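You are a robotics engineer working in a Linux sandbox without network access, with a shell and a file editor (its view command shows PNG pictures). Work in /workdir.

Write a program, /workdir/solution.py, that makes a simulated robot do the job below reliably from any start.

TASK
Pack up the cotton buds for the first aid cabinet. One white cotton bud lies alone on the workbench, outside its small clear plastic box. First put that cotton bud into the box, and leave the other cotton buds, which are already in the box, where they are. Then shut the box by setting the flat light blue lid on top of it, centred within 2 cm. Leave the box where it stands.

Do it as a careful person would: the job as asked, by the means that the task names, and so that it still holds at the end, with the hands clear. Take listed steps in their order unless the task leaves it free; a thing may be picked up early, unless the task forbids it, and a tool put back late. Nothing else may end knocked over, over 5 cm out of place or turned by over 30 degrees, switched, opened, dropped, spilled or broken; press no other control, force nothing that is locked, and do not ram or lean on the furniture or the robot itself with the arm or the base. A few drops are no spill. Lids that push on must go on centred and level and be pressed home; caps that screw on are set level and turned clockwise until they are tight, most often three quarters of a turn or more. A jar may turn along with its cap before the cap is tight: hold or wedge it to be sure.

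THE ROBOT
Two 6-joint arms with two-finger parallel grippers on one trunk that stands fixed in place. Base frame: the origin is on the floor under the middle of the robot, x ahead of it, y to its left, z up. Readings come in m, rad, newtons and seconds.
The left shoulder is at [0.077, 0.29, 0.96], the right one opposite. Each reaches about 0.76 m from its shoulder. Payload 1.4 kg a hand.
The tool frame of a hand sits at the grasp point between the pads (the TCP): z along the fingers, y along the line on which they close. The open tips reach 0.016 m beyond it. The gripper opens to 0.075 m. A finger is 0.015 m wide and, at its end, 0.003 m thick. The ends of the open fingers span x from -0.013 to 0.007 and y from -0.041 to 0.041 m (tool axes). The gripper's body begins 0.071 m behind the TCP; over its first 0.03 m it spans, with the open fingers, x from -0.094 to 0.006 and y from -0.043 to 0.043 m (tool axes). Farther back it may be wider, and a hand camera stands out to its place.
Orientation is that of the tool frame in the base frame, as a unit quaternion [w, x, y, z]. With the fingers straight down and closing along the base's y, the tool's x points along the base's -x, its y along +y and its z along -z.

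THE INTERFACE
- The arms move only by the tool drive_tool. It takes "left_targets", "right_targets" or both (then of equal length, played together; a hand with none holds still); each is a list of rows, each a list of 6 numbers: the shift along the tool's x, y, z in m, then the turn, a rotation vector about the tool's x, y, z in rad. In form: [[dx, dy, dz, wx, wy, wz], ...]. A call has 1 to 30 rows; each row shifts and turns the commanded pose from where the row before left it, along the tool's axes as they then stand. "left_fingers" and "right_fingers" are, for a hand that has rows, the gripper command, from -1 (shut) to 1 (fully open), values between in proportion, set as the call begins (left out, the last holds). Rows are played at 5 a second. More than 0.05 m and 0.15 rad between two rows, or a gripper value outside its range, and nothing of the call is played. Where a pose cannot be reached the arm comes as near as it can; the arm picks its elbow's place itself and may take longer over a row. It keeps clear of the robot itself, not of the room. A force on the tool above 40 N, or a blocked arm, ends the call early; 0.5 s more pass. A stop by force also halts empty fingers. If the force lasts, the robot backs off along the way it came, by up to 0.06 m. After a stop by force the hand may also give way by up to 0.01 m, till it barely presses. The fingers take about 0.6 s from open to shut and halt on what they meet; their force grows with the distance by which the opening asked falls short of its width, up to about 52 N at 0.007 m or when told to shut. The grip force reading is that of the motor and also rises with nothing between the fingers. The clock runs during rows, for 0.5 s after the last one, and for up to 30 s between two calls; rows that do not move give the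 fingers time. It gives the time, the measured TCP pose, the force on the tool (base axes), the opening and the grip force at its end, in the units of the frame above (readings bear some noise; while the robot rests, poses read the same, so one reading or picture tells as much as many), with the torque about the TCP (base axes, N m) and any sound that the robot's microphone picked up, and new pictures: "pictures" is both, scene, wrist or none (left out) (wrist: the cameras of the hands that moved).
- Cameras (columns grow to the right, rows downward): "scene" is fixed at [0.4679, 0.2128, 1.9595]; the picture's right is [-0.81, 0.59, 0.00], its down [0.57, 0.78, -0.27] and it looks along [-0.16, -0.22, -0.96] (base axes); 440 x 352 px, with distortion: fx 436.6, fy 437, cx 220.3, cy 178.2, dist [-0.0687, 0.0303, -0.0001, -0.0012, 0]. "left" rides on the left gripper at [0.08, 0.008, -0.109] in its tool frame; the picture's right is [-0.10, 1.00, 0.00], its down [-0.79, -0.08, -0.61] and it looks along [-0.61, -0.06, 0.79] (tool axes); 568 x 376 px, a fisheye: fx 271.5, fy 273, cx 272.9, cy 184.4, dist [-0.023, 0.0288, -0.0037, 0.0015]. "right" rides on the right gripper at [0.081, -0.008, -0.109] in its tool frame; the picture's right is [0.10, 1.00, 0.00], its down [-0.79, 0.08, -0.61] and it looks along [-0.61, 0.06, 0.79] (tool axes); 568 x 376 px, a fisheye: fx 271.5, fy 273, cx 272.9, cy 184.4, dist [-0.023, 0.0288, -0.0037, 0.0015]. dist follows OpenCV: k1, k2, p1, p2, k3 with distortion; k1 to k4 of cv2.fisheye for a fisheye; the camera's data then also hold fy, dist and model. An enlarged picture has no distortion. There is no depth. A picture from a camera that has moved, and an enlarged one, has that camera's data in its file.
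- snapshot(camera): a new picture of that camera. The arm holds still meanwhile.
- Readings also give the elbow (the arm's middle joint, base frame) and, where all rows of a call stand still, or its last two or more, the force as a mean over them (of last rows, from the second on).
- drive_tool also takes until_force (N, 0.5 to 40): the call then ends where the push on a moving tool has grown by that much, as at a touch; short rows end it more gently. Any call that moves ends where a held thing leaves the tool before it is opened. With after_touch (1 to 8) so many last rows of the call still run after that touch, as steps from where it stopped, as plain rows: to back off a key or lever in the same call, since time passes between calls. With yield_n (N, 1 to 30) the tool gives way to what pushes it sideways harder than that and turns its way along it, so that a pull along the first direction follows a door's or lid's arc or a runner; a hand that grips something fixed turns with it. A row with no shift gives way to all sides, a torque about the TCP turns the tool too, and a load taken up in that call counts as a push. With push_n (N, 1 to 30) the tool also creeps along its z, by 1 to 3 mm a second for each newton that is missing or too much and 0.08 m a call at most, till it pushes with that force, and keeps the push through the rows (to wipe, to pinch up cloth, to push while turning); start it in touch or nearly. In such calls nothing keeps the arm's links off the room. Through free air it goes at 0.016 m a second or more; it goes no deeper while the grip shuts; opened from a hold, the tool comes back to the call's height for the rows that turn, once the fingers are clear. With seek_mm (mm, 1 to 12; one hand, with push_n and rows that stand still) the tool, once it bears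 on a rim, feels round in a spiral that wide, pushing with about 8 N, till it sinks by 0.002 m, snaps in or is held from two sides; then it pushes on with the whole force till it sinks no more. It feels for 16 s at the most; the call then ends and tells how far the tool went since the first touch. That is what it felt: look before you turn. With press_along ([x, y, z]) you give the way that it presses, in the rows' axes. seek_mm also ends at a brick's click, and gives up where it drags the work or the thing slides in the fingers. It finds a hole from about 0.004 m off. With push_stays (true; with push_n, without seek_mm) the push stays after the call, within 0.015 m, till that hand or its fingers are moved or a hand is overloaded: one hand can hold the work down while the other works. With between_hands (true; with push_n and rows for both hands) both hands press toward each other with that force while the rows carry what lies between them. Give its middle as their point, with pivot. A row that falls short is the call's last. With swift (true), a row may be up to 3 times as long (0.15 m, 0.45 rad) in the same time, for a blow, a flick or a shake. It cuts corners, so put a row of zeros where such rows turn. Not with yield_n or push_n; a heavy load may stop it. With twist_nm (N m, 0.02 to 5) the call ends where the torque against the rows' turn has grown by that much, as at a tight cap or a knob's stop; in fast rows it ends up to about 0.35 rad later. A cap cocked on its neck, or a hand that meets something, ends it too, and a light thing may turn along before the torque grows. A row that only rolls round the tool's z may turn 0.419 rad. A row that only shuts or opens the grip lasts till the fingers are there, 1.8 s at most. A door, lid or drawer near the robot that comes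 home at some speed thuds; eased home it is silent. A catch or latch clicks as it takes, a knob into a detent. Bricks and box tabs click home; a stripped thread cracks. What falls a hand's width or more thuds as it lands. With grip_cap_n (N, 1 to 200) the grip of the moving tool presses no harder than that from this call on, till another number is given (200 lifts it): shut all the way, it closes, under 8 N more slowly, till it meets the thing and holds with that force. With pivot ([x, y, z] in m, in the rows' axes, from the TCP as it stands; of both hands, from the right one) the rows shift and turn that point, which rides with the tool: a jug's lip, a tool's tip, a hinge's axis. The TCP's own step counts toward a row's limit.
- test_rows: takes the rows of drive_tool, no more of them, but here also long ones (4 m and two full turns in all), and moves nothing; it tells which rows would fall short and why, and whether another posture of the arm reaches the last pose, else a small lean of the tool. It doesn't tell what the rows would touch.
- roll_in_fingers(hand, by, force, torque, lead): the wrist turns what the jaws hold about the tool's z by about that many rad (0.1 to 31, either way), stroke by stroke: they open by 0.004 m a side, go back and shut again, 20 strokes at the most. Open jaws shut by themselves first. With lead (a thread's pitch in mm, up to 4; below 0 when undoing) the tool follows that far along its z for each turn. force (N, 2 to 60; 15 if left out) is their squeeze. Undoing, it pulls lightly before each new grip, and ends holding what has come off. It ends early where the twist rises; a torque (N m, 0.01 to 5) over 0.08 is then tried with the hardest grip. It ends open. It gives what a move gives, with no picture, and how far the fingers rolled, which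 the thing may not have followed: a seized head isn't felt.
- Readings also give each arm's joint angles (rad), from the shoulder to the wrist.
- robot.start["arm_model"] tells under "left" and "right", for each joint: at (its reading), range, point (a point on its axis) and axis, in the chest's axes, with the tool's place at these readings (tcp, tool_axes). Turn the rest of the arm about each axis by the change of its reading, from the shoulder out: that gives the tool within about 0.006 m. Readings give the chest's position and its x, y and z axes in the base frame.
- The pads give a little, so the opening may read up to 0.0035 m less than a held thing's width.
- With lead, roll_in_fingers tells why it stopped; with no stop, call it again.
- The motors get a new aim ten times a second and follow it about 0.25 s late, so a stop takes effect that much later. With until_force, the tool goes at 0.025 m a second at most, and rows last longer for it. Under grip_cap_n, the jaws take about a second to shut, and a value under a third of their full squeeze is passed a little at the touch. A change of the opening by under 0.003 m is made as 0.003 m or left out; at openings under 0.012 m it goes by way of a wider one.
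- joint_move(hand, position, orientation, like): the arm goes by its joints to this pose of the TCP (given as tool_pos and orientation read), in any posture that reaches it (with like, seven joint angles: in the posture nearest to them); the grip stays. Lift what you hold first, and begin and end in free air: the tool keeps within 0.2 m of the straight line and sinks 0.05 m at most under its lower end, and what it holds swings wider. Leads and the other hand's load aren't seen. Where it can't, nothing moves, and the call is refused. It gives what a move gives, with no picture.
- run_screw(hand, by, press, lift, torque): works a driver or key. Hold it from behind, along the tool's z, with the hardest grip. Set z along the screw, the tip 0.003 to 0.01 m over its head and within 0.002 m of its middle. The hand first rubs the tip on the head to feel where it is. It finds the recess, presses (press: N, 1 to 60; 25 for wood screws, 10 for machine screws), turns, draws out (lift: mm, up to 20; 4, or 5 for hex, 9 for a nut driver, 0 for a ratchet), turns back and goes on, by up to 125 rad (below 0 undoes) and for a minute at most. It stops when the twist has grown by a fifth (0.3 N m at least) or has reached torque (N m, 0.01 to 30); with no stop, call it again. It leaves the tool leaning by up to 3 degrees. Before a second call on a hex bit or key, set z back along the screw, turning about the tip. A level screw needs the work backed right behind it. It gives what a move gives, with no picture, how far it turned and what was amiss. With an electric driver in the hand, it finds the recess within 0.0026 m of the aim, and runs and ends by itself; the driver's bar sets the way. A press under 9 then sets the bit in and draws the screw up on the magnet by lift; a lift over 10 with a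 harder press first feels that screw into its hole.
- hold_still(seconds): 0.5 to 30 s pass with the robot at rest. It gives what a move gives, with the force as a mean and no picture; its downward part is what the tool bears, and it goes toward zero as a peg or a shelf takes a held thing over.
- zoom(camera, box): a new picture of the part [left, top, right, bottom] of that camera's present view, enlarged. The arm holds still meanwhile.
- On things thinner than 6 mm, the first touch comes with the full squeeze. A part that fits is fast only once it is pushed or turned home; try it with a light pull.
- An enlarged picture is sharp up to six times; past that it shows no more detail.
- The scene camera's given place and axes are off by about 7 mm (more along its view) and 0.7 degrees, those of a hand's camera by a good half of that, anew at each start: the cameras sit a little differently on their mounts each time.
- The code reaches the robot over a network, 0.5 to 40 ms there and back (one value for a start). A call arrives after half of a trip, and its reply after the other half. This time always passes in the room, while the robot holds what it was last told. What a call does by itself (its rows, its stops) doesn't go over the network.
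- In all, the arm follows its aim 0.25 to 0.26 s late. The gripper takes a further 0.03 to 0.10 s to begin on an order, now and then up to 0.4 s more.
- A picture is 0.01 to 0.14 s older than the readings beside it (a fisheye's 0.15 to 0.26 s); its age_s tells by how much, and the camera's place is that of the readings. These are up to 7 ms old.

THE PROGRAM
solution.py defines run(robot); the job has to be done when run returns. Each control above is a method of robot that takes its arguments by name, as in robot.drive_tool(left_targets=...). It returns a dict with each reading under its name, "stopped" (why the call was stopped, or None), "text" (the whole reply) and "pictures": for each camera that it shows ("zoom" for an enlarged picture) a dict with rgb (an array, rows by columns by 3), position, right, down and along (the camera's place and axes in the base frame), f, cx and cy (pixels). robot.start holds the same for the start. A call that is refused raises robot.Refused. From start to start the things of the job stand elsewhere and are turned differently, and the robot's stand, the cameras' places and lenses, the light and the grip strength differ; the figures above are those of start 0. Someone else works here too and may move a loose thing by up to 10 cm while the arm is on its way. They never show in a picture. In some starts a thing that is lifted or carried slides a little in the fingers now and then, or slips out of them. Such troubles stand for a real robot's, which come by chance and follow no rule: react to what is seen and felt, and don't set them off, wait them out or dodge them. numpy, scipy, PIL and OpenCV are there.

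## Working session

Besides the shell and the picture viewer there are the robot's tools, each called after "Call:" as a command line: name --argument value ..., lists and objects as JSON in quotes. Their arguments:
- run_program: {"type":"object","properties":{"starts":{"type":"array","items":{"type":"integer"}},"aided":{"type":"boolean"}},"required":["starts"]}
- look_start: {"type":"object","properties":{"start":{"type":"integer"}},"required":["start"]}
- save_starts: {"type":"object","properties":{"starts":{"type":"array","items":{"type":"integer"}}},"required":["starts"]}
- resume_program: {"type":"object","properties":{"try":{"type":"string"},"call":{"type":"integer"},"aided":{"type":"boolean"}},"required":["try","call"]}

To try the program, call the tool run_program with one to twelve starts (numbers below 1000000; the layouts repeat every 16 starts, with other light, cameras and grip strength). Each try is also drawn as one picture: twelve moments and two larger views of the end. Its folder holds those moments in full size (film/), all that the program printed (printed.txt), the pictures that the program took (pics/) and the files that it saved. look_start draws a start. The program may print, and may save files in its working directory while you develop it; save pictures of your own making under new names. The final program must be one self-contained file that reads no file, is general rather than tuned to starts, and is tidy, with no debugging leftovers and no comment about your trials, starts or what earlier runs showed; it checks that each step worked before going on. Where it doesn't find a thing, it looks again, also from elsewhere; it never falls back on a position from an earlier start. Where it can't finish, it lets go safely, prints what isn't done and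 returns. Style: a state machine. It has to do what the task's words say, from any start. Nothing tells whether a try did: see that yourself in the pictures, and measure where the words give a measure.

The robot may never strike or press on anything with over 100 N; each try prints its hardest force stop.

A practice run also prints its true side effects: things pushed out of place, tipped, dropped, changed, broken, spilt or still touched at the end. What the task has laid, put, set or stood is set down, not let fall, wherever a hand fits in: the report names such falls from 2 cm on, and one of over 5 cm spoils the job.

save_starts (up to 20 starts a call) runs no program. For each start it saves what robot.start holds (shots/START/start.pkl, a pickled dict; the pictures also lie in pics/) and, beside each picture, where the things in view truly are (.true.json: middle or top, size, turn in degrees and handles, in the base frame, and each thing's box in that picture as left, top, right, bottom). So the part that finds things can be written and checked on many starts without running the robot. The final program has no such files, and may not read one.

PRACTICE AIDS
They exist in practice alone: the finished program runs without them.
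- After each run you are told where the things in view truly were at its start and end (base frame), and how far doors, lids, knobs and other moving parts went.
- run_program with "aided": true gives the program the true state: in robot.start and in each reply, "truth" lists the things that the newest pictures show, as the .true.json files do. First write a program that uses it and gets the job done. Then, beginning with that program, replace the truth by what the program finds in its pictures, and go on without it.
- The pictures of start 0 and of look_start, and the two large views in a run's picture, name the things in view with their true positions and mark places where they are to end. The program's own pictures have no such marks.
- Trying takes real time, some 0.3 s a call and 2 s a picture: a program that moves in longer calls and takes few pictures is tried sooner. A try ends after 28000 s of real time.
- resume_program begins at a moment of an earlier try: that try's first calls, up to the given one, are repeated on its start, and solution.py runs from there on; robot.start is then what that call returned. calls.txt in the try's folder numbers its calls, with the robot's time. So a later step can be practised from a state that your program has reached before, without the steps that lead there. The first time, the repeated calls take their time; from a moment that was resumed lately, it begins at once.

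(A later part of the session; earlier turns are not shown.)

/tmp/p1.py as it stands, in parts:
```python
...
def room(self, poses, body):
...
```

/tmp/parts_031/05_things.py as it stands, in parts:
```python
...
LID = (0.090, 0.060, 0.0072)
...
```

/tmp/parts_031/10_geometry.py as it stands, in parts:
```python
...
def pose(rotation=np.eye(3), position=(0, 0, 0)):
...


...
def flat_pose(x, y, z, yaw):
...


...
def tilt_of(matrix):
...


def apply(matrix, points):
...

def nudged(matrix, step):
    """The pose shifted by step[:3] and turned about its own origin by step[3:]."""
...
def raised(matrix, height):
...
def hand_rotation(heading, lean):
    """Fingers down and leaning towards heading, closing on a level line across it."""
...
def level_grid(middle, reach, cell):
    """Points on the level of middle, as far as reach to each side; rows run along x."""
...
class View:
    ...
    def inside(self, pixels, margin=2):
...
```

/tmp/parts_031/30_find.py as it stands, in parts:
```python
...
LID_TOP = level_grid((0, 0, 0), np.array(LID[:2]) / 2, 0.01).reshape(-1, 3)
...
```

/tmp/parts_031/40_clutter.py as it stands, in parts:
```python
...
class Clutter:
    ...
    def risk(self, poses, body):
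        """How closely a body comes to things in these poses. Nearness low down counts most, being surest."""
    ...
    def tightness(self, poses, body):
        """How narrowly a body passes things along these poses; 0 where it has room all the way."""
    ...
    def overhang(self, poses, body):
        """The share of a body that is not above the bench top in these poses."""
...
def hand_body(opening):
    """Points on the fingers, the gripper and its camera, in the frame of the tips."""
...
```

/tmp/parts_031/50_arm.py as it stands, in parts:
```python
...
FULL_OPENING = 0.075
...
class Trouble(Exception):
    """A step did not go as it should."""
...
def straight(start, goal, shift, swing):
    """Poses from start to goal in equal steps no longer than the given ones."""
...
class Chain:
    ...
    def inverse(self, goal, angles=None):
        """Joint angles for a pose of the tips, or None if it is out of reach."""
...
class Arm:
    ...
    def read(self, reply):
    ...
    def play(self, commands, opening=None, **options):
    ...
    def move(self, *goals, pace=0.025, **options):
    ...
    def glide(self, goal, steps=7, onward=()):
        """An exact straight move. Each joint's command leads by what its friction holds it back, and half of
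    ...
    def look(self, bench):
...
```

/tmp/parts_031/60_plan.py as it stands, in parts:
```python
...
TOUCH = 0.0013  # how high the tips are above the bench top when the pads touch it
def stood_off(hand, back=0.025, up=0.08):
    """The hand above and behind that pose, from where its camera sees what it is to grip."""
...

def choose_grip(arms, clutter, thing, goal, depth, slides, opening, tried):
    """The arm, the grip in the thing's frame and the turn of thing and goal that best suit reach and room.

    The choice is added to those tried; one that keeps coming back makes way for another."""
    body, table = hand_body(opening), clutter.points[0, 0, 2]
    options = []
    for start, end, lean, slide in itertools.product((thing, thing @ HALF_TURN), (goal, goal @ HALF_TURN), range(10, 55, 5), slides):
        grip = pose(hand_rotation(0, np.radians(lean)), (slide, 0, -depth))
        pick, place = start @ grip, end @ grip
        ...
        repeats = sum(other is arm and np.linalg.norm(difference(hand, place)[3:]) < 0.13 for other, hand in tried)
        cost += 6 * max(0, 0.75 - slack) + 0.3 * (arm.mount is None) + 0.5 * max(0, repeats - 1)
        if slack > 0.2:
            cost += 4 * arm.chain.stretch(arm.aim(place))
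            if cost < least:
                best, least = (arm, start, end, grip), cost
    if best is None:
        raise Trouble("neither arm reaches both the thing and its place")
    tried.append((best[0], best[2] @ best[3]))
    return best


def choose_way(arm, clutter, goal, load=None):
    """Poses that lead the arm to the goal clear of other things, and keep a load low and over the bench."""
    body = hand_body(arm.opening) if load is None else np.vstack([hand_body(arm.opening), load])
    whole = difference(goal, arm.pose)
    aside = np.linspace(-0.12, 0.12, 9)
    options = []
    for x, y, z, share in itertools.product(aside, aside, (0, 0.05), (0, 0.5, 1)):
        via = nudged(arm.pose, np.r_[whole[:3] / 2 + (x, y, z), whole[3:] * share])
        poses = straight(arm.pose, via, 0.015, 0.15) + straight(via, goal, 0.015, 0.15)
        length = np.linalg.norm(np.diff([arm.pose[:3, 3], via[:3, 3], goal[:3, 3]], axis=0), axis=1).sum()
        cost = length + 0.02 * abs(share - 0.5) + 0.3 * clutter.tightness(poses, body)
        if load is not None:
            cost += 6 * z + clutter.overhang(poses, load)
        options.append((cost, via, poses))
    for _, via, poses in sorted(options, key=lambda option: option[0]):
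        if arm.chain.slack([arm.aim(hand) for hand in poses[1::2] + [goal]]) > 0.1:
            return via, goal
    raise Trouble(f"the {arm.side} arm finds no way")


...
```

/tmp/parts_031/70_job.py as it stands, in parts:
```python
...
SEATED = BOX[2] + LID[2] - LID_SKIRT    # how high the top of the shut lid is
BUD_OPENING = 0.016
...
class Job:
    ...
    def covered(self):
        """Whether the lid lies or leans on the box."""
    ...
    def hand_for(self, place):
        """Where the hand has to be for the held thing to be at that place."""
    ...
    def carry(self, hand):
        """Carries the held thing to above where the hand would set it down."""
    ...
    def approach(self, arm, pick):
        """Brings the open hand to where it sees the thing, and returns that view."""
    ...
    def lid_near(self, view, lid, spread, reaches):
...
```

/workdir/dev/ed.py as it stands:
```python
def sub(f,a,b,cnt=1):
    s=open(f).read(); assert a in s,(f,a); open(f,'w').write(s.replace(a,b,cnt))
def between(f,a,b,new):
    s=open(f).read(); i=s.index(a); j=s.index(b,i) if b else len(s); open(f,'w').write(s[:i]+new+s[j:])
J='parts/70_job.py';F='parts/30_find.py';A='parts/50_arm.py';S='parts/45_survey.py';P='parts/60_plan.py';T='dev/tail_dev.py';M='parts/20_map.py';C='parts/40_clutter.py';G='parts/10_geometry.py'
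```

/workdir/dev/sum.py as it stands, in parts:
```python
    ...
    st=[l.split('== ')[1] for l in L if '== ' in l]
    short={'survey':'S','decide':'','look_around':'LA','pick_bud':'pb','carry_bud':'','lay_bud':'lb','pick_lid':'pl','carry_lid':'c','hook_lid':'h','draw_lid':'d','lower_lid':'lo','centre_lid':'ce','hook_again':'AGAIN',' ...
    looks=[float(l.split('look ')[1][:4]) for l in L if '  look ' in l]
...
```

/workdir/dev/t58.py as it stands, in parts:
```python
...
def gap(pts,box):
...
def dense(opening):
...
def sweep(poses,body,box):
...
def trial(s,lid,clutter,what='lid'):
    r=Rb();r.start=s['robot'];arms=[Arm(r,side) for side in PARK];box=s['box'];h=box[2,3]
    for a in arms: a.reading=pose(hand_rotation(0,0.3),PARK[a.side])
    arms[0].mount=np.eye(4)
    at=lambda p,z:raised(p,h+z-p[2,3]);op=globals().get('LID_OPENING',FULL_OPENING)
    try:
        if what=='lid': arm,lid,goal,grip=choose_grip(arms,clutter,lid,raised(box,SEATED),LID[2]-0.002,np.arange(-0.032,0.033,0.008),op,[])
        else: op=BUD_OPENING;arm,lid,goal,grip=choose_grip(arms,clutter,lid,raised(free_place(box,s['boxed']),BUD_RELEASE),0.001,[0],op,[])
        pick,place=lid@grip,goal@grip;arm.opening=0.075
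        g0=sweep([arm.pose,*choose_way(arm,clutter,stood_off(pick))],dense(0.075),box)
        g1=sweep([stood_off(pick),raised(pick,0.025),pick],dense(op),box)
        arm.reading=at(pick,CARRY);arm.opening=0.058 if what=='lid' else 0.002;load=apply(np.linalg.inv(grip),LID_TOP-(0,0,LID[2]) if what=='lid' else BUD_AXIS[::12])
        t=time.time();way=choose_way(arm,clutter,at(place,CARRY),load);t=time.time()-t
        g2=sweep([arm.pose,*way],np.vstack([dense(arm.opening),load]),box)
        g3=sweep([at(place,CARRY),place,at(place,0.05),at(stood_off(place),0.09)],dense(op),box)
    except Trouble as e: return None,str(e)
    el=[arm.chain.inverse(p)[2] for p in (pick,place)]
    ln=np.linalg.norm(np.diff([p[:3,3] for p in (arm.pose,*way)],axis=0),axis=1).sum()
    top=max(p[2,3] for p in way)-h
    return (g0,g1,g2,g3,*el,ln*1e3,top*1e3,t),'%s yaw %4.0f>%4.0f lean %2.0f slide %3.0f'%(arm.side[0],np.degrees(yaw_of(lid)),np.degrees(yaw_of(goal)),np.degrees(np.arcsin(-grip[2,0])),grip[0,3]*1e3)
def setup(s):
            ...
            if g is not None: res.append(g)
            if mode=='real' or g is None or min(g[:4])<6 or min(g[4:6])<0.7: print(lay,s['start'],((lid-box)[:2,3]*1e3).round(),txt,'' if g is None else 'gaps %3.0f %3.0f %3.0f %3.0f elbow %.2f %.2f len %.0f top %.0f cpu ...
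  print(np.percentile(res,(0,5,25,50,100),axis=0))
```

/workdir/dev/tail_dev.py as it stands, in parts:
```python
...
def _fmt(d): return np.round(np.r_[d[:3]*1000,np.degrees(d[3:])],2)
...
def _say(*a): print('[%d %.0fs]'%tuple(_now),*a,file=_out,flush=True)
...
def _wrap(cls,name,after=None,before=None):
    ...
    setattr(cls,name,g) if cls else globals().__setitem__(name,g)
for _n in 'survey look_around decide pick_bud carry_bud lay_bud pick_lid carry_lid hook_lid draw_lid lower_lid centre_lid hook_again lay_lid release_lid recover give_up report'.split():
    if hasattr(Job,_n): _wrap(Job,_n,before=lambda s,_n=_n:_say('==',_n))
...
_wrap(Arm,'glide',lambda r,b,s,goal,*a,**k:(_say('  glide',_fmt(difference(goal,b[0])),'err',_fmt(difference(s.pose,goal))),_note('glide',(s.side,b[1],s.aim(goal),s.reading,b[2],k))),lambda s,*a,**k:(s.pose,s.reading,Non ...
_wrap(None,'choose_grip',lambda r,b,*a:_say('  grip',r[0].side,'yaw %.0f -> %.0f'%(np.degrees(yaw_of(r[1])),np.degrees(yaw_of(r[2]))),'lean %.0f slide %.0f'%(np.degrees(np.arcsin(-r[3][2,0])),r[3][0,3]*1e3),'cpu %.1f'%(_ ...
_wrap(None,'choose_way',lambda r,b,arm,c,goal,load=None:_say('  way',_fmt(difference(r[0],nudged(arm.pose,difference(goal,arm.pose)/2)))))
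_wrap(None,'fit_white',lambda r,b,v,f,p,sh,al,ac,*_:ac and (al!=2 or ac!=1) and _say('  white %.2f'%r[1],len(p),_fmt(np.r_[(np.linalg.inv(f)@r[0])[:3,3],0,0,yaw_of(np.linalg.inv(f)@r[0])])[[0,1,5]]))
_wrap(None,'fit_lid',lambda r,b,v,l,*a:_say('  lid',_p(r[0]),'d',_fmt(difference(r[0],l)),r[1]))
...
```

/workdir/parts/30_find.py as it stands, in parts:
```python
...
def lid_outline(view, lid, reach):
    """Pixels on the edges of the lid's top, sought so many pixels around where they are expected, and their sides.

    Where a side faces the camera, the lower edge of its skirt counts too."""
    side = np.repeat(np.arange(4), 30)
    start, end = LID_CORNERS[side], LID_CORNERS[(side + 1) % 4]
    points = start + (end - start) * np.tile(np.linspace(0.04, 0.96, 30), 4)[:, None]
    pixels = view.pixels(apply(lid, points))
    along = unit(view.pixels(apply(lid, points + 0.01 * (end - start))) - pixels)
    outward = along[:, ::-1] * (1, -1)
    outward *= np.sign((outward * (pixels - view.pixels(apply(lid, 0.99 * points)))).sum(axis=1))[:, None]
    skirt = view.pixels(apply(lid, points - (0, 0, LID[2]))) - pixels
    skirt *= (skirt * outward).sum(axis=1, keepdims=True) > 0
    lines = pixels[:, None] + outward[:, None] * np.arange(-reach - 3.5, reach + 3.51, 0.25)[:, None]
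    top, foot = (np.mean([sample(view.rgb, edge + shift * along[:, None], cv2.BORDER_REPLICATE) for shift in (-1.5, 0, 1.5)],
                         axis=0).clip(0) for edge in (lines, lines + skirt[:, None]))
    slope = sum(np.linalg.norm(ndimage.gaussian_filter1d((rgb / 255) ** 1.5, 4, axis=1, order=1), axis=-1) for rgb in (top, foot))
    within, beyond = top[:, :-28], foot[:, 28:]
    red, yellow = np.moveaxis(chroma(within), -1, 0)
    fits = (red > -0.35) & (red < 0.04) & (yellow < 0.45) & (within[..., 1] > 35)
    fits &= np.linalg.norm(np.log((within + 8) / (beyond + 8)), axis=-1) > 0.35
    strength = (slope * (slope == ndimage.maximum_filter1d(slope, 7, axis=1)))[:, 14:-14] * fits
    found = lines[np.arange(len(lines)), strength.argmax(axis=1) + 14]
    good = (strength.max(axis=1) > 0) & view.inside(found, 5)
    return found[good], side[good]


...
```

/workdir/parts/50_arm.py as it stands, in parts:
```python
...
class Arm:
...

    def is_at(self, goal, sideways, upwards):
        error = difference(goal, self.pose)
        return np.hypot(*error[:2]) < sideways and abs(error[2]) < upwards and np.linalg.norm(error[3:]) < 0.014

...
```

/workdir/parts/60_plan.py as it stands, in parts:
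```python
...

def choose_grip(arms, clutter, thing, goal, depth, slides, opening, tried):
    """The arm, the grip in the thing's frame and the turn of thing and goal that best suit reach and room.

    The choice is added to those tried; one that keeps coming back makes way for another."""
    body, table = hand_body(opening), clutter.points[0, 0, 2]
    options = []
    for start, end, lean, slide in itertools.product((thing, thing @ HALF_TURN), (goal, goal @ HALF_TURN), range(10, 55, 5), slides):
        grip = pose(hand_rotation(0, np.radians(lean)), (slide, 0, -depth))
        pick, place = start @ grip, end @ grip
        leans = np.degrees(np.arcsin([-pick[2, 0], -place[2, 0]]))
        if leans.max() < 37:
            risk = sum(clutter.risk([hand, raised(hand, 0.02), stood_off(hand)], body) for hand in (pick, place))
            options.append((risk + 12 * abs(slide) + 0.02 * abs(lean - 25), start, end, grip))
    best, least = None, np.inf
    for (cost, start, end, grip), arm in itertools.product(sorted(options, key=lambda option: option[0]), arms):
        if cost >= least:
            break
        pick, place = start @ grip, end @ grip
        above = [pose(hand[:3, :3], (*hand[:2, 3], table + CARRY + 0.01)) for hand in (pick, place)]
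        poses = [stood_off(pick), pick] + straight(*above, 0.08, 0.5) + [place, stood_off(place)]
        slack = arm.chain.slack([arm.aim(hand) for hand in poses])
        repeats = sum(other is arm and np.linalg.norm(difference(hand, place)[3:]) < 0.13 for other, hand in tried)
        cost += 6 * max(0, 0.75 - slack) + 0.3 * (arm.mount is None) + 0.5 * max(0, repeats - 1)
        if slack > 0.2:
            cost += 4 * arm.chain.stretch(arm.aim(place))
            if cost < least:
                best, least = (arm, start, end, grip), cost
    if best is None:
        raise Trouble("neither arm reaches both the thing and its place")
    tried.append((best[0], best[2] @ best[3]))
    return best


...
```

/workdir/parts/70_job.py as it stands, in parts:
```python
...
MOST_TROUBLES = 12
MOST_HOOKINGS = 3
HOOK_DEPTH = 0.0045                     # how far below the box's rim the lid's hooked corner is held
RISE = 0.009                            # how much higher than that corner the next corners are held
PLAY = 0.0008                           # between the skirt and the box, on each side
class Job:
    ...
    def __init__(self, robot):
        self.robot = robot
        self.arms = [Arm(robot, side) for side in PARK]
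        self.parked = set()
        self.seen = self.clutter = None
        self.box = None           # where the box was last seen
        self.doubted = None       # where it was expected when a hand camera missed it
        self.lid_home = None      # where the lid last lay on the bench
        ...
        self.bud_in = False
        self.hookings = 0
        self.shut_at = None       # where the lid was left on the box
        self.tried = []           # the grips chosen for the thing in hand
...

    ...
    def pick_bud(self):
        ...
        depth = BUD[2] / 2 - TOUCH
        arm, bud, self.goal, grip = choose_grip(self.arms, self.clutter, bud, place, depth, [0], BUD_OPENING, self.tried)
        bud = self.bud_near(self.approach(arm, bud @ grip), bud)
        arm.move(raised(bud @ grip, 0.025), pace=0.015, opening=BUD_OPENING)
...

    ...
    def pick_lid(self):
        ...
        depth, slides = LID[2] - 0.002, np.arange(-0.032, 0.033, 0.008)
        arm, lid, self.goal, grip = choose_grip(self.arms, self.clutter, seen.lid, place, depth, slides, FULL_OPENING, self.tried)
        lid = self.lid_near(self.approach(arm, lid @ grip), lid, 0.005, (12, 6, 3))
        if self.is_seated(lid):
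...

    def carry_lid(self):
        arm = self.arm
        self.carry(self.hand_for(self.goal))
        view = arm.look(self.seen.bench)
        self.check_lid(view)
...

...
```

View /tmp/a.png

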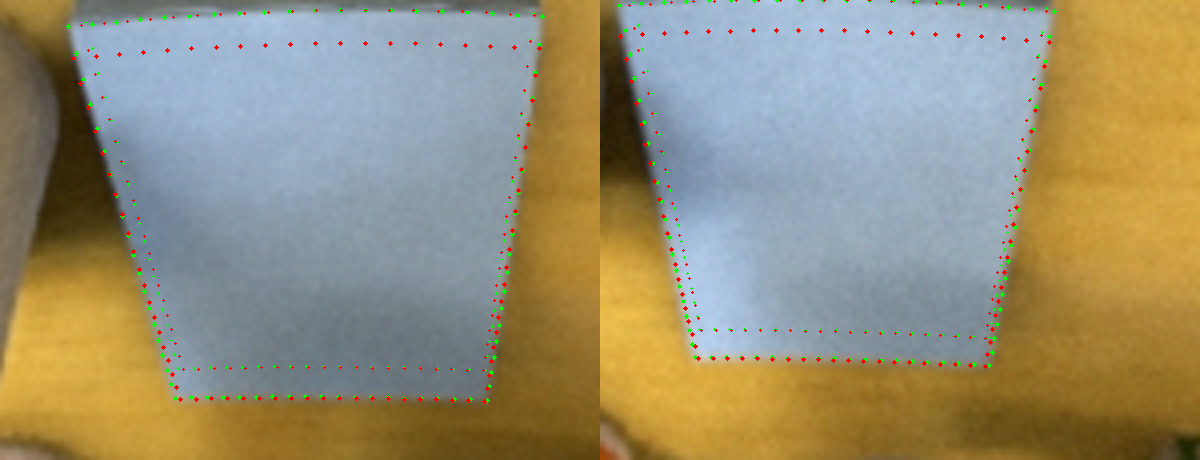

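```bash
cd /workdir && python - <<'EOF'
exec(open('dev/ed.py').read())
sub(F,"    skirt *= (skirt * outward).sum(axis=1, keepdims=True) > 0\n","    skirt *= (((skirt * outward).sum(axis=1) > 0) & view.inside(pixels + skirt, 4))[:, None]\n")
sub(F,"Where a side faces the camera, the lower edge of its skirt counts too.","Where a side faces the camera and shows in full, the lower edge of its skirt counts too.")
EOF
python dev/t61.py; cat > /tmp/p2.py <<'EOF'
src=open('parts/60_plan.py').read();src=src[src.index('def choose_grip'):src.index('def choose_way')].replace("    tried.append((best","    print('   cost %.2f risk %.2f %.2f'%(least,*[clutter.risk([h, raised(h, 0.02), stood_off(h)], body) for h in (best[1]@best[3],best[2]@best[3])]),end=' ')\n    tried.append((best")
exec(src)
EOF
PATCH=/tmp/p2.py python dev/t58.py real | cut -c1-125 | head -19
```

```text
[ 0.09 -0.09 -0.   -0.17 -0.2  -0.03] [1.  0.1 1.  1. ]
[ 0.23 -0.29  0.06 -0.1  -0.03 -0.07] [1. 0. 1. 1.]
   cost 0.95 risk 0.01 0.17 0 3008 [ 39. 114.] l yaw   -0> -90 lean 35 slide -24 gaps  88  38   6  20 elbow 1.61 1.19 len 148
   cost 1.90 risk 1.20 0.15 1 1009 [114. 138.] l yaw   -0> -90 lean 30 slide -32 gaps  47   5  17  22 elbow 1.56 1.43 len 252
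   cost 0.74 risk 0.05 0.20 2 3010 [136. 160.] l yaw   -0> -90 lean 35 slide -16 gaps  49  18  24  21 elbow 1.29 1.19 len 284
   cost 1.31 risk 0.40 0.20 3 3011 [ 83. 138.] l yaw    0> -90 lean 35 slide -16 gaps  54  10  12  21 elbow 1.66 1.40 len 221
   cost 1.96 risk 0.65 0.20 4 3012 [ 86. 127.] l yaw   -0> -90 lean 35 slide -32 gaps  59   8  14  21 elbow 1.72 1.48 len 238
   cost 1.82 risk 0.66 0.22 4 1012 [ 85. 127.] l yaw   -0> -90 lean 35 slide -32 gaps  59   9  14  21 elbow 1.67 1.42 len 238
   cost 0.75 risk 0.02 0.17 5 3013 [ 25. 121.] l yaw    0> -90 lean 30 slide   0 gaps  79  24  19  28 elbow 1.69 1.22 len 134
   cost 0.64 risk 0.01 0.20 6 3014 [108. 180.] l yaw   -0> -90 lean 35 slide -16 gaps  56  29  22  21 elbow 1.53 1.19 len 231
   cost 1.33 risk 0.28 0.18 7 3015 [ 73. 119.] l yaw    0> -90 lean 30 slide -32 gaps  65  10   6  22 elbow 1.68 1.47 len 279
   cost 1.23 risk 0.35 0.14 7 1015 [ 72. 121.] l yaw    1> -89 lean 30 slide -32 gaps  66  11   8  23 elbow 1.64 1.42 len 279
   cost 0.66 risk 0.01 0.13 8 104 [107. 175.] l yaw   -0> -90 lean 35 slide -16 gaps  46  34  20  21 elbow 1.53 1.21 len 227 
   cost 0.74 risk 0.02 0.15 9 1017 [ 77. 160.] l yaw   -1> -91 lean 35 slide  -8 gaps  58  30  16  22 elbow 1.60 1.17 len 186
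   cost 0.95 risk 0.01 0.20 10 1018 [100. 166.] l yaw   -0> -90 lean 35 slide -32 gaps  56  36  27  21 elbow 1.56 1.21 len 22
   cost 3.23 risk 1.51 0.13 11 3019 [131. 119.] r yaw   -0>  90 lean 35 slide  24 gaps  34  -6   7  29 elbow 0.87 1.82 len 29
   cost 3.83 risk 1.26 0.14 11 1019 [132. 116.] r yaw   -1>  89 lean 35 slide  24 gaps  34  -5   4  29 elbow 0.73 1.78 len 29
   cost 0.48 risk 0.03 0.15 12 1020 [112. 186.] l yaw   -0> -90 lean 35 slide   8 gaps  59  23  15  27 elbow 1.52 1.28 len 25
   cost 4.44 risk 2.08 0.17 13 1021 [ 95. 219.] l yaw   -0> -90 lean 35 slide  16 gaps  36  -4  22  30 elbow 1.53 0.94 len 27
   cost 0.47 risk 0.05 0.13 14 1022 [110. 188.] l yaw   -0> -90 lean 30 slide   0 gaps  51  21  15  28 elbow 1.61 1.30 len 24
   cost 1.15 risk 0.01 0.15 15 1023 [ 27. 127.] l yaw    0> -90 lean 35 slide  -8 gaps  87  37  17  22 elbow 1.64 1.09 len 12
```

```bash
cd /workdir && python - <<'EOF'
exec(open('dev/ed.py').read())
sub(P,'''def choose_grip(arms, clutter, thing, goal, depth, slides, opening, tried):
    """The arm, the grip in the thing's frame and the turn of thing and goal that best suit reach and room.

    The choice is added to those tried; one that keeps coming back makes way for another."""''','''def choose_grip(arms, clutter, thing, goal, depth, slides, opening, tried, limit=np.inf):
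    """The arm, the turn of thing and goal and the grip in the thing's frame that best suit reach and room.

    None if each costs more than the limit. A choice that keeps coming back among those tried makes way for another."""''')
sub(P,"    best, least = None, np.inf\n    for (cost","    best, least = None, limit\n    for (cost")
sub(P,'''    if best is None:
        raise Trouble("neither arm reaches both the thing and its place")
    tried.append((best[0], best[2] @ best[3]))
    return best
''','''    if best is not None:
        tried.append((best[0], best[2] @ best[3]))
    return best


def choose_shift(arms, clutter, lid):
    """The step along the bench top that takes the lid to where open fingers have room and the arms reach it well."""
    skirt = LID_TOP - (0, 0, LID[2])
    hands = np.vstack([apply(pose(hand_rotation(heading, 0.5), (0, 0, -LID[2])), hand_body(FULL_OPENING)) for heading in (0, np.pi)])

    def cost(shift):
        way = straight(lid, nudged(lid, shift), 0.005, 1)
        far = max(np.linalg.norm(way[-1][:2, 3] - arm.chain.points[0, :2]) for arm in arms)
        return (np.linalg.norm(shift) + 2 * max(0, far - 0.54) + 0.02 * len(way) * clutter.risk(way, skirt)
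                + 0.2 * clutter.risk(way[-1:], hands) + 0.1 * clutter.tightness(way[-1:], skirt) + clutter.overhang(way, skirt))

    return min((np.r_[shift, 0, 0, 0] for shift in level_grid((0, 0, 0), 0.07, 0.01).reshape(-1, 3)), key=cost)
''')
sub(J,'''        arm, bud, self.goal, grip = choose_grip(self.arms, self.clutter, bud, place, depth, [0], BUD_OPENING, self.tried)
''','''        choice = choose_grip(self.arms, self.clutter, bud, place, depth, [0], BUD_OPENING, self.tried)
        if choice is None:
            raise Trouble("neither arm reaches both the cotton bud and the box")
        arm, bud, self.goal, grip = choice
''')
sub(J,'''        arm, lid, self.goal, grip = choose_grip(self.arms, self.clutter, seen.lid, place, depth, slides, FULL_OPENING, self.tried)
''','''        may_draw = self.draws < 2 and not self.covered() and tilt_of(seen.lid) < 0.05
        choice = choose_grip(self.arms, self.clutter, seen.lid, place, depth, slides, FULL_OPENING, self.tried,
                             AWKWARD if may_draw else np.inf)
        if choice is None and may_draw:
            return self.clear_lid
        if choice is None:
            raise Trouble("neither arm reaches both the lid and its place")
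        arm, lid, self.goal, grip = choice
''')
sub(J,'''    def carry_lid(self):
        arm = self.arm
        self.carry(self.hand_for(self.goal))
        view''','''    def clear_lid(self):
        """Slides a lid that is awkward to grip into the clear, with the shut fingers resting on its top."""
        self.clearings, self.tried = self.clearings + 1, []
        lid = self.seen.lid
        top, shift = flat_pose(*lid[:3, 3], 0), choose_shift(self.arms, self.clutter, lid)
        choice = choose_grip(self.arms, self.clutter, top, nudged(top, shift), -TOUCH, (-0.015, 0), 0, [])
        if choice is None:
            raise Trouble("neither arm reaches the lid")
        arm, top, _, grip = choice
        self.lid_near(self.approach(arm, top @ grip), lid, 0.005, (12, 6, 3))
        arm.move(raised(top @ grip, 0.02), pace=0.015, opening=0)
        self.lid_near(arm.look(self.seen.bench), lid, 0.005, (12, 6, 3))
        arm.glide(raised(top @ grip, -0.001))
        arm.wipe(shift)
        return self.survey

    def carry_lid(self):
        arm = self.arm
        self.carry(self.hand_for(self.goal))
        view''')
s=open(J).read().replace('may_draw','may_clear').replace('self.draws < 2','self.clearings < 2');open(J,'w').write(s)
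sub(J,"        self.hookings = 0\n","        self.clearings = 0\n        self.hookings = 0\n")
sub(J,"MOST_HOOKINGS = 3\n","MOST_HOOKINGS = 3\nAWKWARD = 2.5                           # the cost of a grip on the lid from which the lid is first slid clear\n")
sub(A,'''    def is_at(self''','''    def wipe(self, step):
        """Moves by that step while the tips press lightly on what is beneath them."""
        down = -self.command[2, :3]
        self.play([self.command] * 3 + straight(self.command, nudged(self.command, step), 0.004, 1), push_n=3, press_along=down.tolist())

    def is_at(self''')
sub(T,"pick_lid carry_lid","pick_lid clear_lid carry_lid")
sub(T,"lambda r,b,*a:_say('  grip',r[0].side","lambda r,b,*a:r and _say('  grip',r[0].side")
sub(T,"_wrap(None,'fit_white'","_wrap(None,'choose_shift',lambda r,b,*a:_say('  shift',_fmt(r)))\n_wrap(None,'fit_white'")
sub('dev/sum.py',"'carry_lid':'c',","'carry_lid':'c','clear_lid':'CLEAR',")
s=open('dev/t58.py').read()
s=s.replace("        if what=='lid': arm,lid,goal,grip=choose_grip(arms,clutter,lid,raised(box,SEATED),LID[2]-0.002,np.arange(-0.032,0.033,0.008),op,[])\n","""        note=''
        if what=='lid':
            for k in range(3):
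                ch=choose_grip(arms,clutter,lid,raised(box,SEATED),LID[2]-0.002,np.arange(-0.032,0.033,0.008),op,[],AWKWARD if k<2 else np.inf)
                if ch is not None: break
                sh=choose_shift(arms,clutter,lid);top=flat_pose(*lid[:3,3],0);c2=choose_grip(arms,clutter,top,nudged(top,sh),-TOUCH,(-0.015,0),0,[])
                if c2 is None: return None,note+'no reach to clear'
                h0=c2[1]@c2[3]
                note+='CLEAR %s %s gaps lid %.0f>%.0f>%.0f hand %.0f e %.2f; '%((sh[:2]*1e3).round(),c2[0].side[0],gap(apply(lid,LID_TOP),box),sweep([lid,nudged(lid,sh)],LID_TOP,box),gap(apply(nudged(lid,sh),LID_TOP),box),sweep([stood_off(h0),raised(h0,.02),h0,nudged(h0,sh),stood_off(nudged(h0,sh))],dense(0),box),c2[0].chain.inverse(h0)[2])
                lid=nudged(lid,sh)
            if ch is None: return None,note+'no reach'
            arm,lid,goal,grip=ch
""").replace("),'%s yaw %4.0f","),note+'%s yaw %4.0f").replace("or g is None or","or g is None or 'CLEAR' in txt or")
open('dev/t58.py','w').write(s)
EOF
python dev/t58.py real | grep CLEAR | cut -c1-170 & python dev/t58.py moved 5 > /tmp/o2.txt; wait; cut -c1-190 /tmp/o2.txt
```

```text
11 3019 [131. 119.] CLEAR [-70.  60.] l gaps lid 7>7>53 hand 14 e 0.96; l yaw   -0> -90 lean 35 slide   0 gaps  54  36  25  24 elbow 1.66 1.06 len 198 top 40 cpu 0.5
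11 1019 [132. 116.] CLEAR [-70.  50.] l gaps lid 4>4>53 hand 11 e 0.96; l yaw   -1> -91 lean 35 slide -16 gaps  65  42  16  20 elbow 1.71 1.17 len 168 top 40 cpu 0.5
13 1021 [ 95. 219.] CLEAR [-50. -50.] l gaps lid 13>13>57 hand 30 e 1.33; r yaw   -0>  90 lean 30 slide   0 gaps  77  42  28  33 elbow 1.15 1.78 len 176 top 40 cpu 0.5
0 3008 [123. 129.] CLEAR [-70.  30.] l gaps lid 15>15>48 hand 25 e 1.06; l yaw    2> -90 lean 35 slide -16 gaps  76  39  25  21 elbow 1.67 1.14 len 165 top 40 cpu 0.5
2 3010 [ 92. 210.] CLEAR [-50. -40.] l gaps lid 17>17>54 hand 32 e 1.36; r yaw   -8>  90 lean 30 slide   0 gaps  73  43  27  33 elbow 1.11 1.80 len 176 top 40 cpu 0.7
2 3010 [113. 214.] l yaw    4> -90 lean 35 slide   8 gaps  43   1  16  27 elbow 1.46 1.05 len 278 top 40 cpu 0.8
3 3011 [146. 124.] l yaw  -12> -90 lean 35 slide  24 gaps  38  -3  19  34 elbow 0.99 1.22 len 345 top 40 cpu 0.7
6 3014 [ 97. 224.] CLEAR [-60. -60.] l gaps lid 15>15>59 hand 25 e 1.36; l yaw   14> -90 lean 35 slide   0 gaps  79  46  17  24 elbow 1.64 1.11 len 172 top 40 cpu 0.5
6 3014 [ 35. 215.] CLEAR [-20. -30.] l gaps lid 21>21>56 hand 42 e 1.56; l yaw  -20> -90 lean 35 slide   0 gaps  66  41  28  24 elbow 1.98 1.11 len 186 top 40 cpu 0.5
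8 104 [100. 232.] CLEAR [-60. -60.] l gaps lid 10>10>49 hand 19 e 1.37; l yaw   19> -90 lean 35 slide  -8 gaps  82  50  21  22 elbow 1.64 1.17 len 165 top 40 cpu 0.5
8 104 [131. 131.] CLEAR [-70.  30.] l gaps lid 14>14>52 hand 25 e 1.08; l yaw    7> -90 lean 35 slide  -8 gaps  68  35  24  22 elbow 1.61 1.17 len 179 top 40 cpu 0.4
9 1017 [ 95. 212.] l yaw   -0> -91 lean 35 slide  16 gaps  40  -1  16  31 elbow 1.56 1.02 len 259 top 40 cpu 0.4
9 1017 [138. 123.] CLEAR [-70.  50.] l gaps lid 16>16>52 hand 17 e 1.00; l yaw  -11> -91 lean 35 slide   0 gaps  51  32  21  24 elbow 1.70 1.12 len 194 top 40 cpu 0.4
9 1017 [113. 217.] l yaw   -3> -91 lean 35 slide   8 gaps  43   2  14  27 elbow 1.53 1.07 len 267 top 40 cpu 0.4
10 1018 [117. 225.] CLEAR [-70. -60.] l gaps lid 11>11>54 hand 25 e 1.34; r yaw    2>  90 lean 30 slide   0 gaps  76  38  27  33 elbow 1.19 1.77 len 173 top 40 cpu 0.4
12 1020 [114. 128.] CLEAR [-70.  40.] l gaps lid 16>16>50 hand 26 e 1.02; l yaw   -8> -90 lean 30 slide   0 gaps  65  40  16  28 elbow 1.77 1.20 len 178 top 40 cpu 0.4
12 1020 [162. 145.] l yaw  -13> -90 lean 35 slide   0 gaps  43  -3  14  24 elbow 1.16 1.32 len 306 top 40 cpu 0.4
14 1022 [109. 126.] l yaw  -24> -90 lean 30 slide -32 gaps  60   6  11  22 elbow 1.67 1.45 len 294 top 40 cpu 0.4
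14 1022 [ 40. 217.] CLEAR [-10. -40.] l gaps lid 15>15>55 hand 38 e 1.68; l yaw   -0> -90 lean 25 slide  -8 gaps  71  43  29  28 elbow 1.87 1.20 len 171 top 40 cpu 0.4
14 1022 [127. 119.] CLEAR [-60.  50.] r gaps lid 12>12>45 hand 15 e 1.27; l yaw  -16> -90 lean 30 slide  16 gaps  57  27  30  35 elbow 1.73 1.21 len 215 top 40 cpu 0.4
15 1023 [ 66. 207.] CLEAR [-40. -40.] l gaps lid 22>22>55 hand 37 e 1.44; r yaw  -11>  90 lean 35 slide   0 gaps  80  53  20  33 elbow 1.15 1.75 len 170 top 40 cpu 0.5
[[ 38.09  -2.81  10.76  20.08   0.99   1.02 125.55  40.     0.36]
 [ 43.07   1.84  12.81  20.52   1.16   1.07 137.43  40.     0.4 ]
 [ 51.31  20.04  16.55  21.55   1.43   1.19 165.31  40.     0.44]
 [ 63.2   29.48  20.74  27.56   1.6    1.21 188.04  40.     0.5 ]
 [155.54 106.03  48.63  35.42   2.07   1.8  345.36  90.     0.92]]
```

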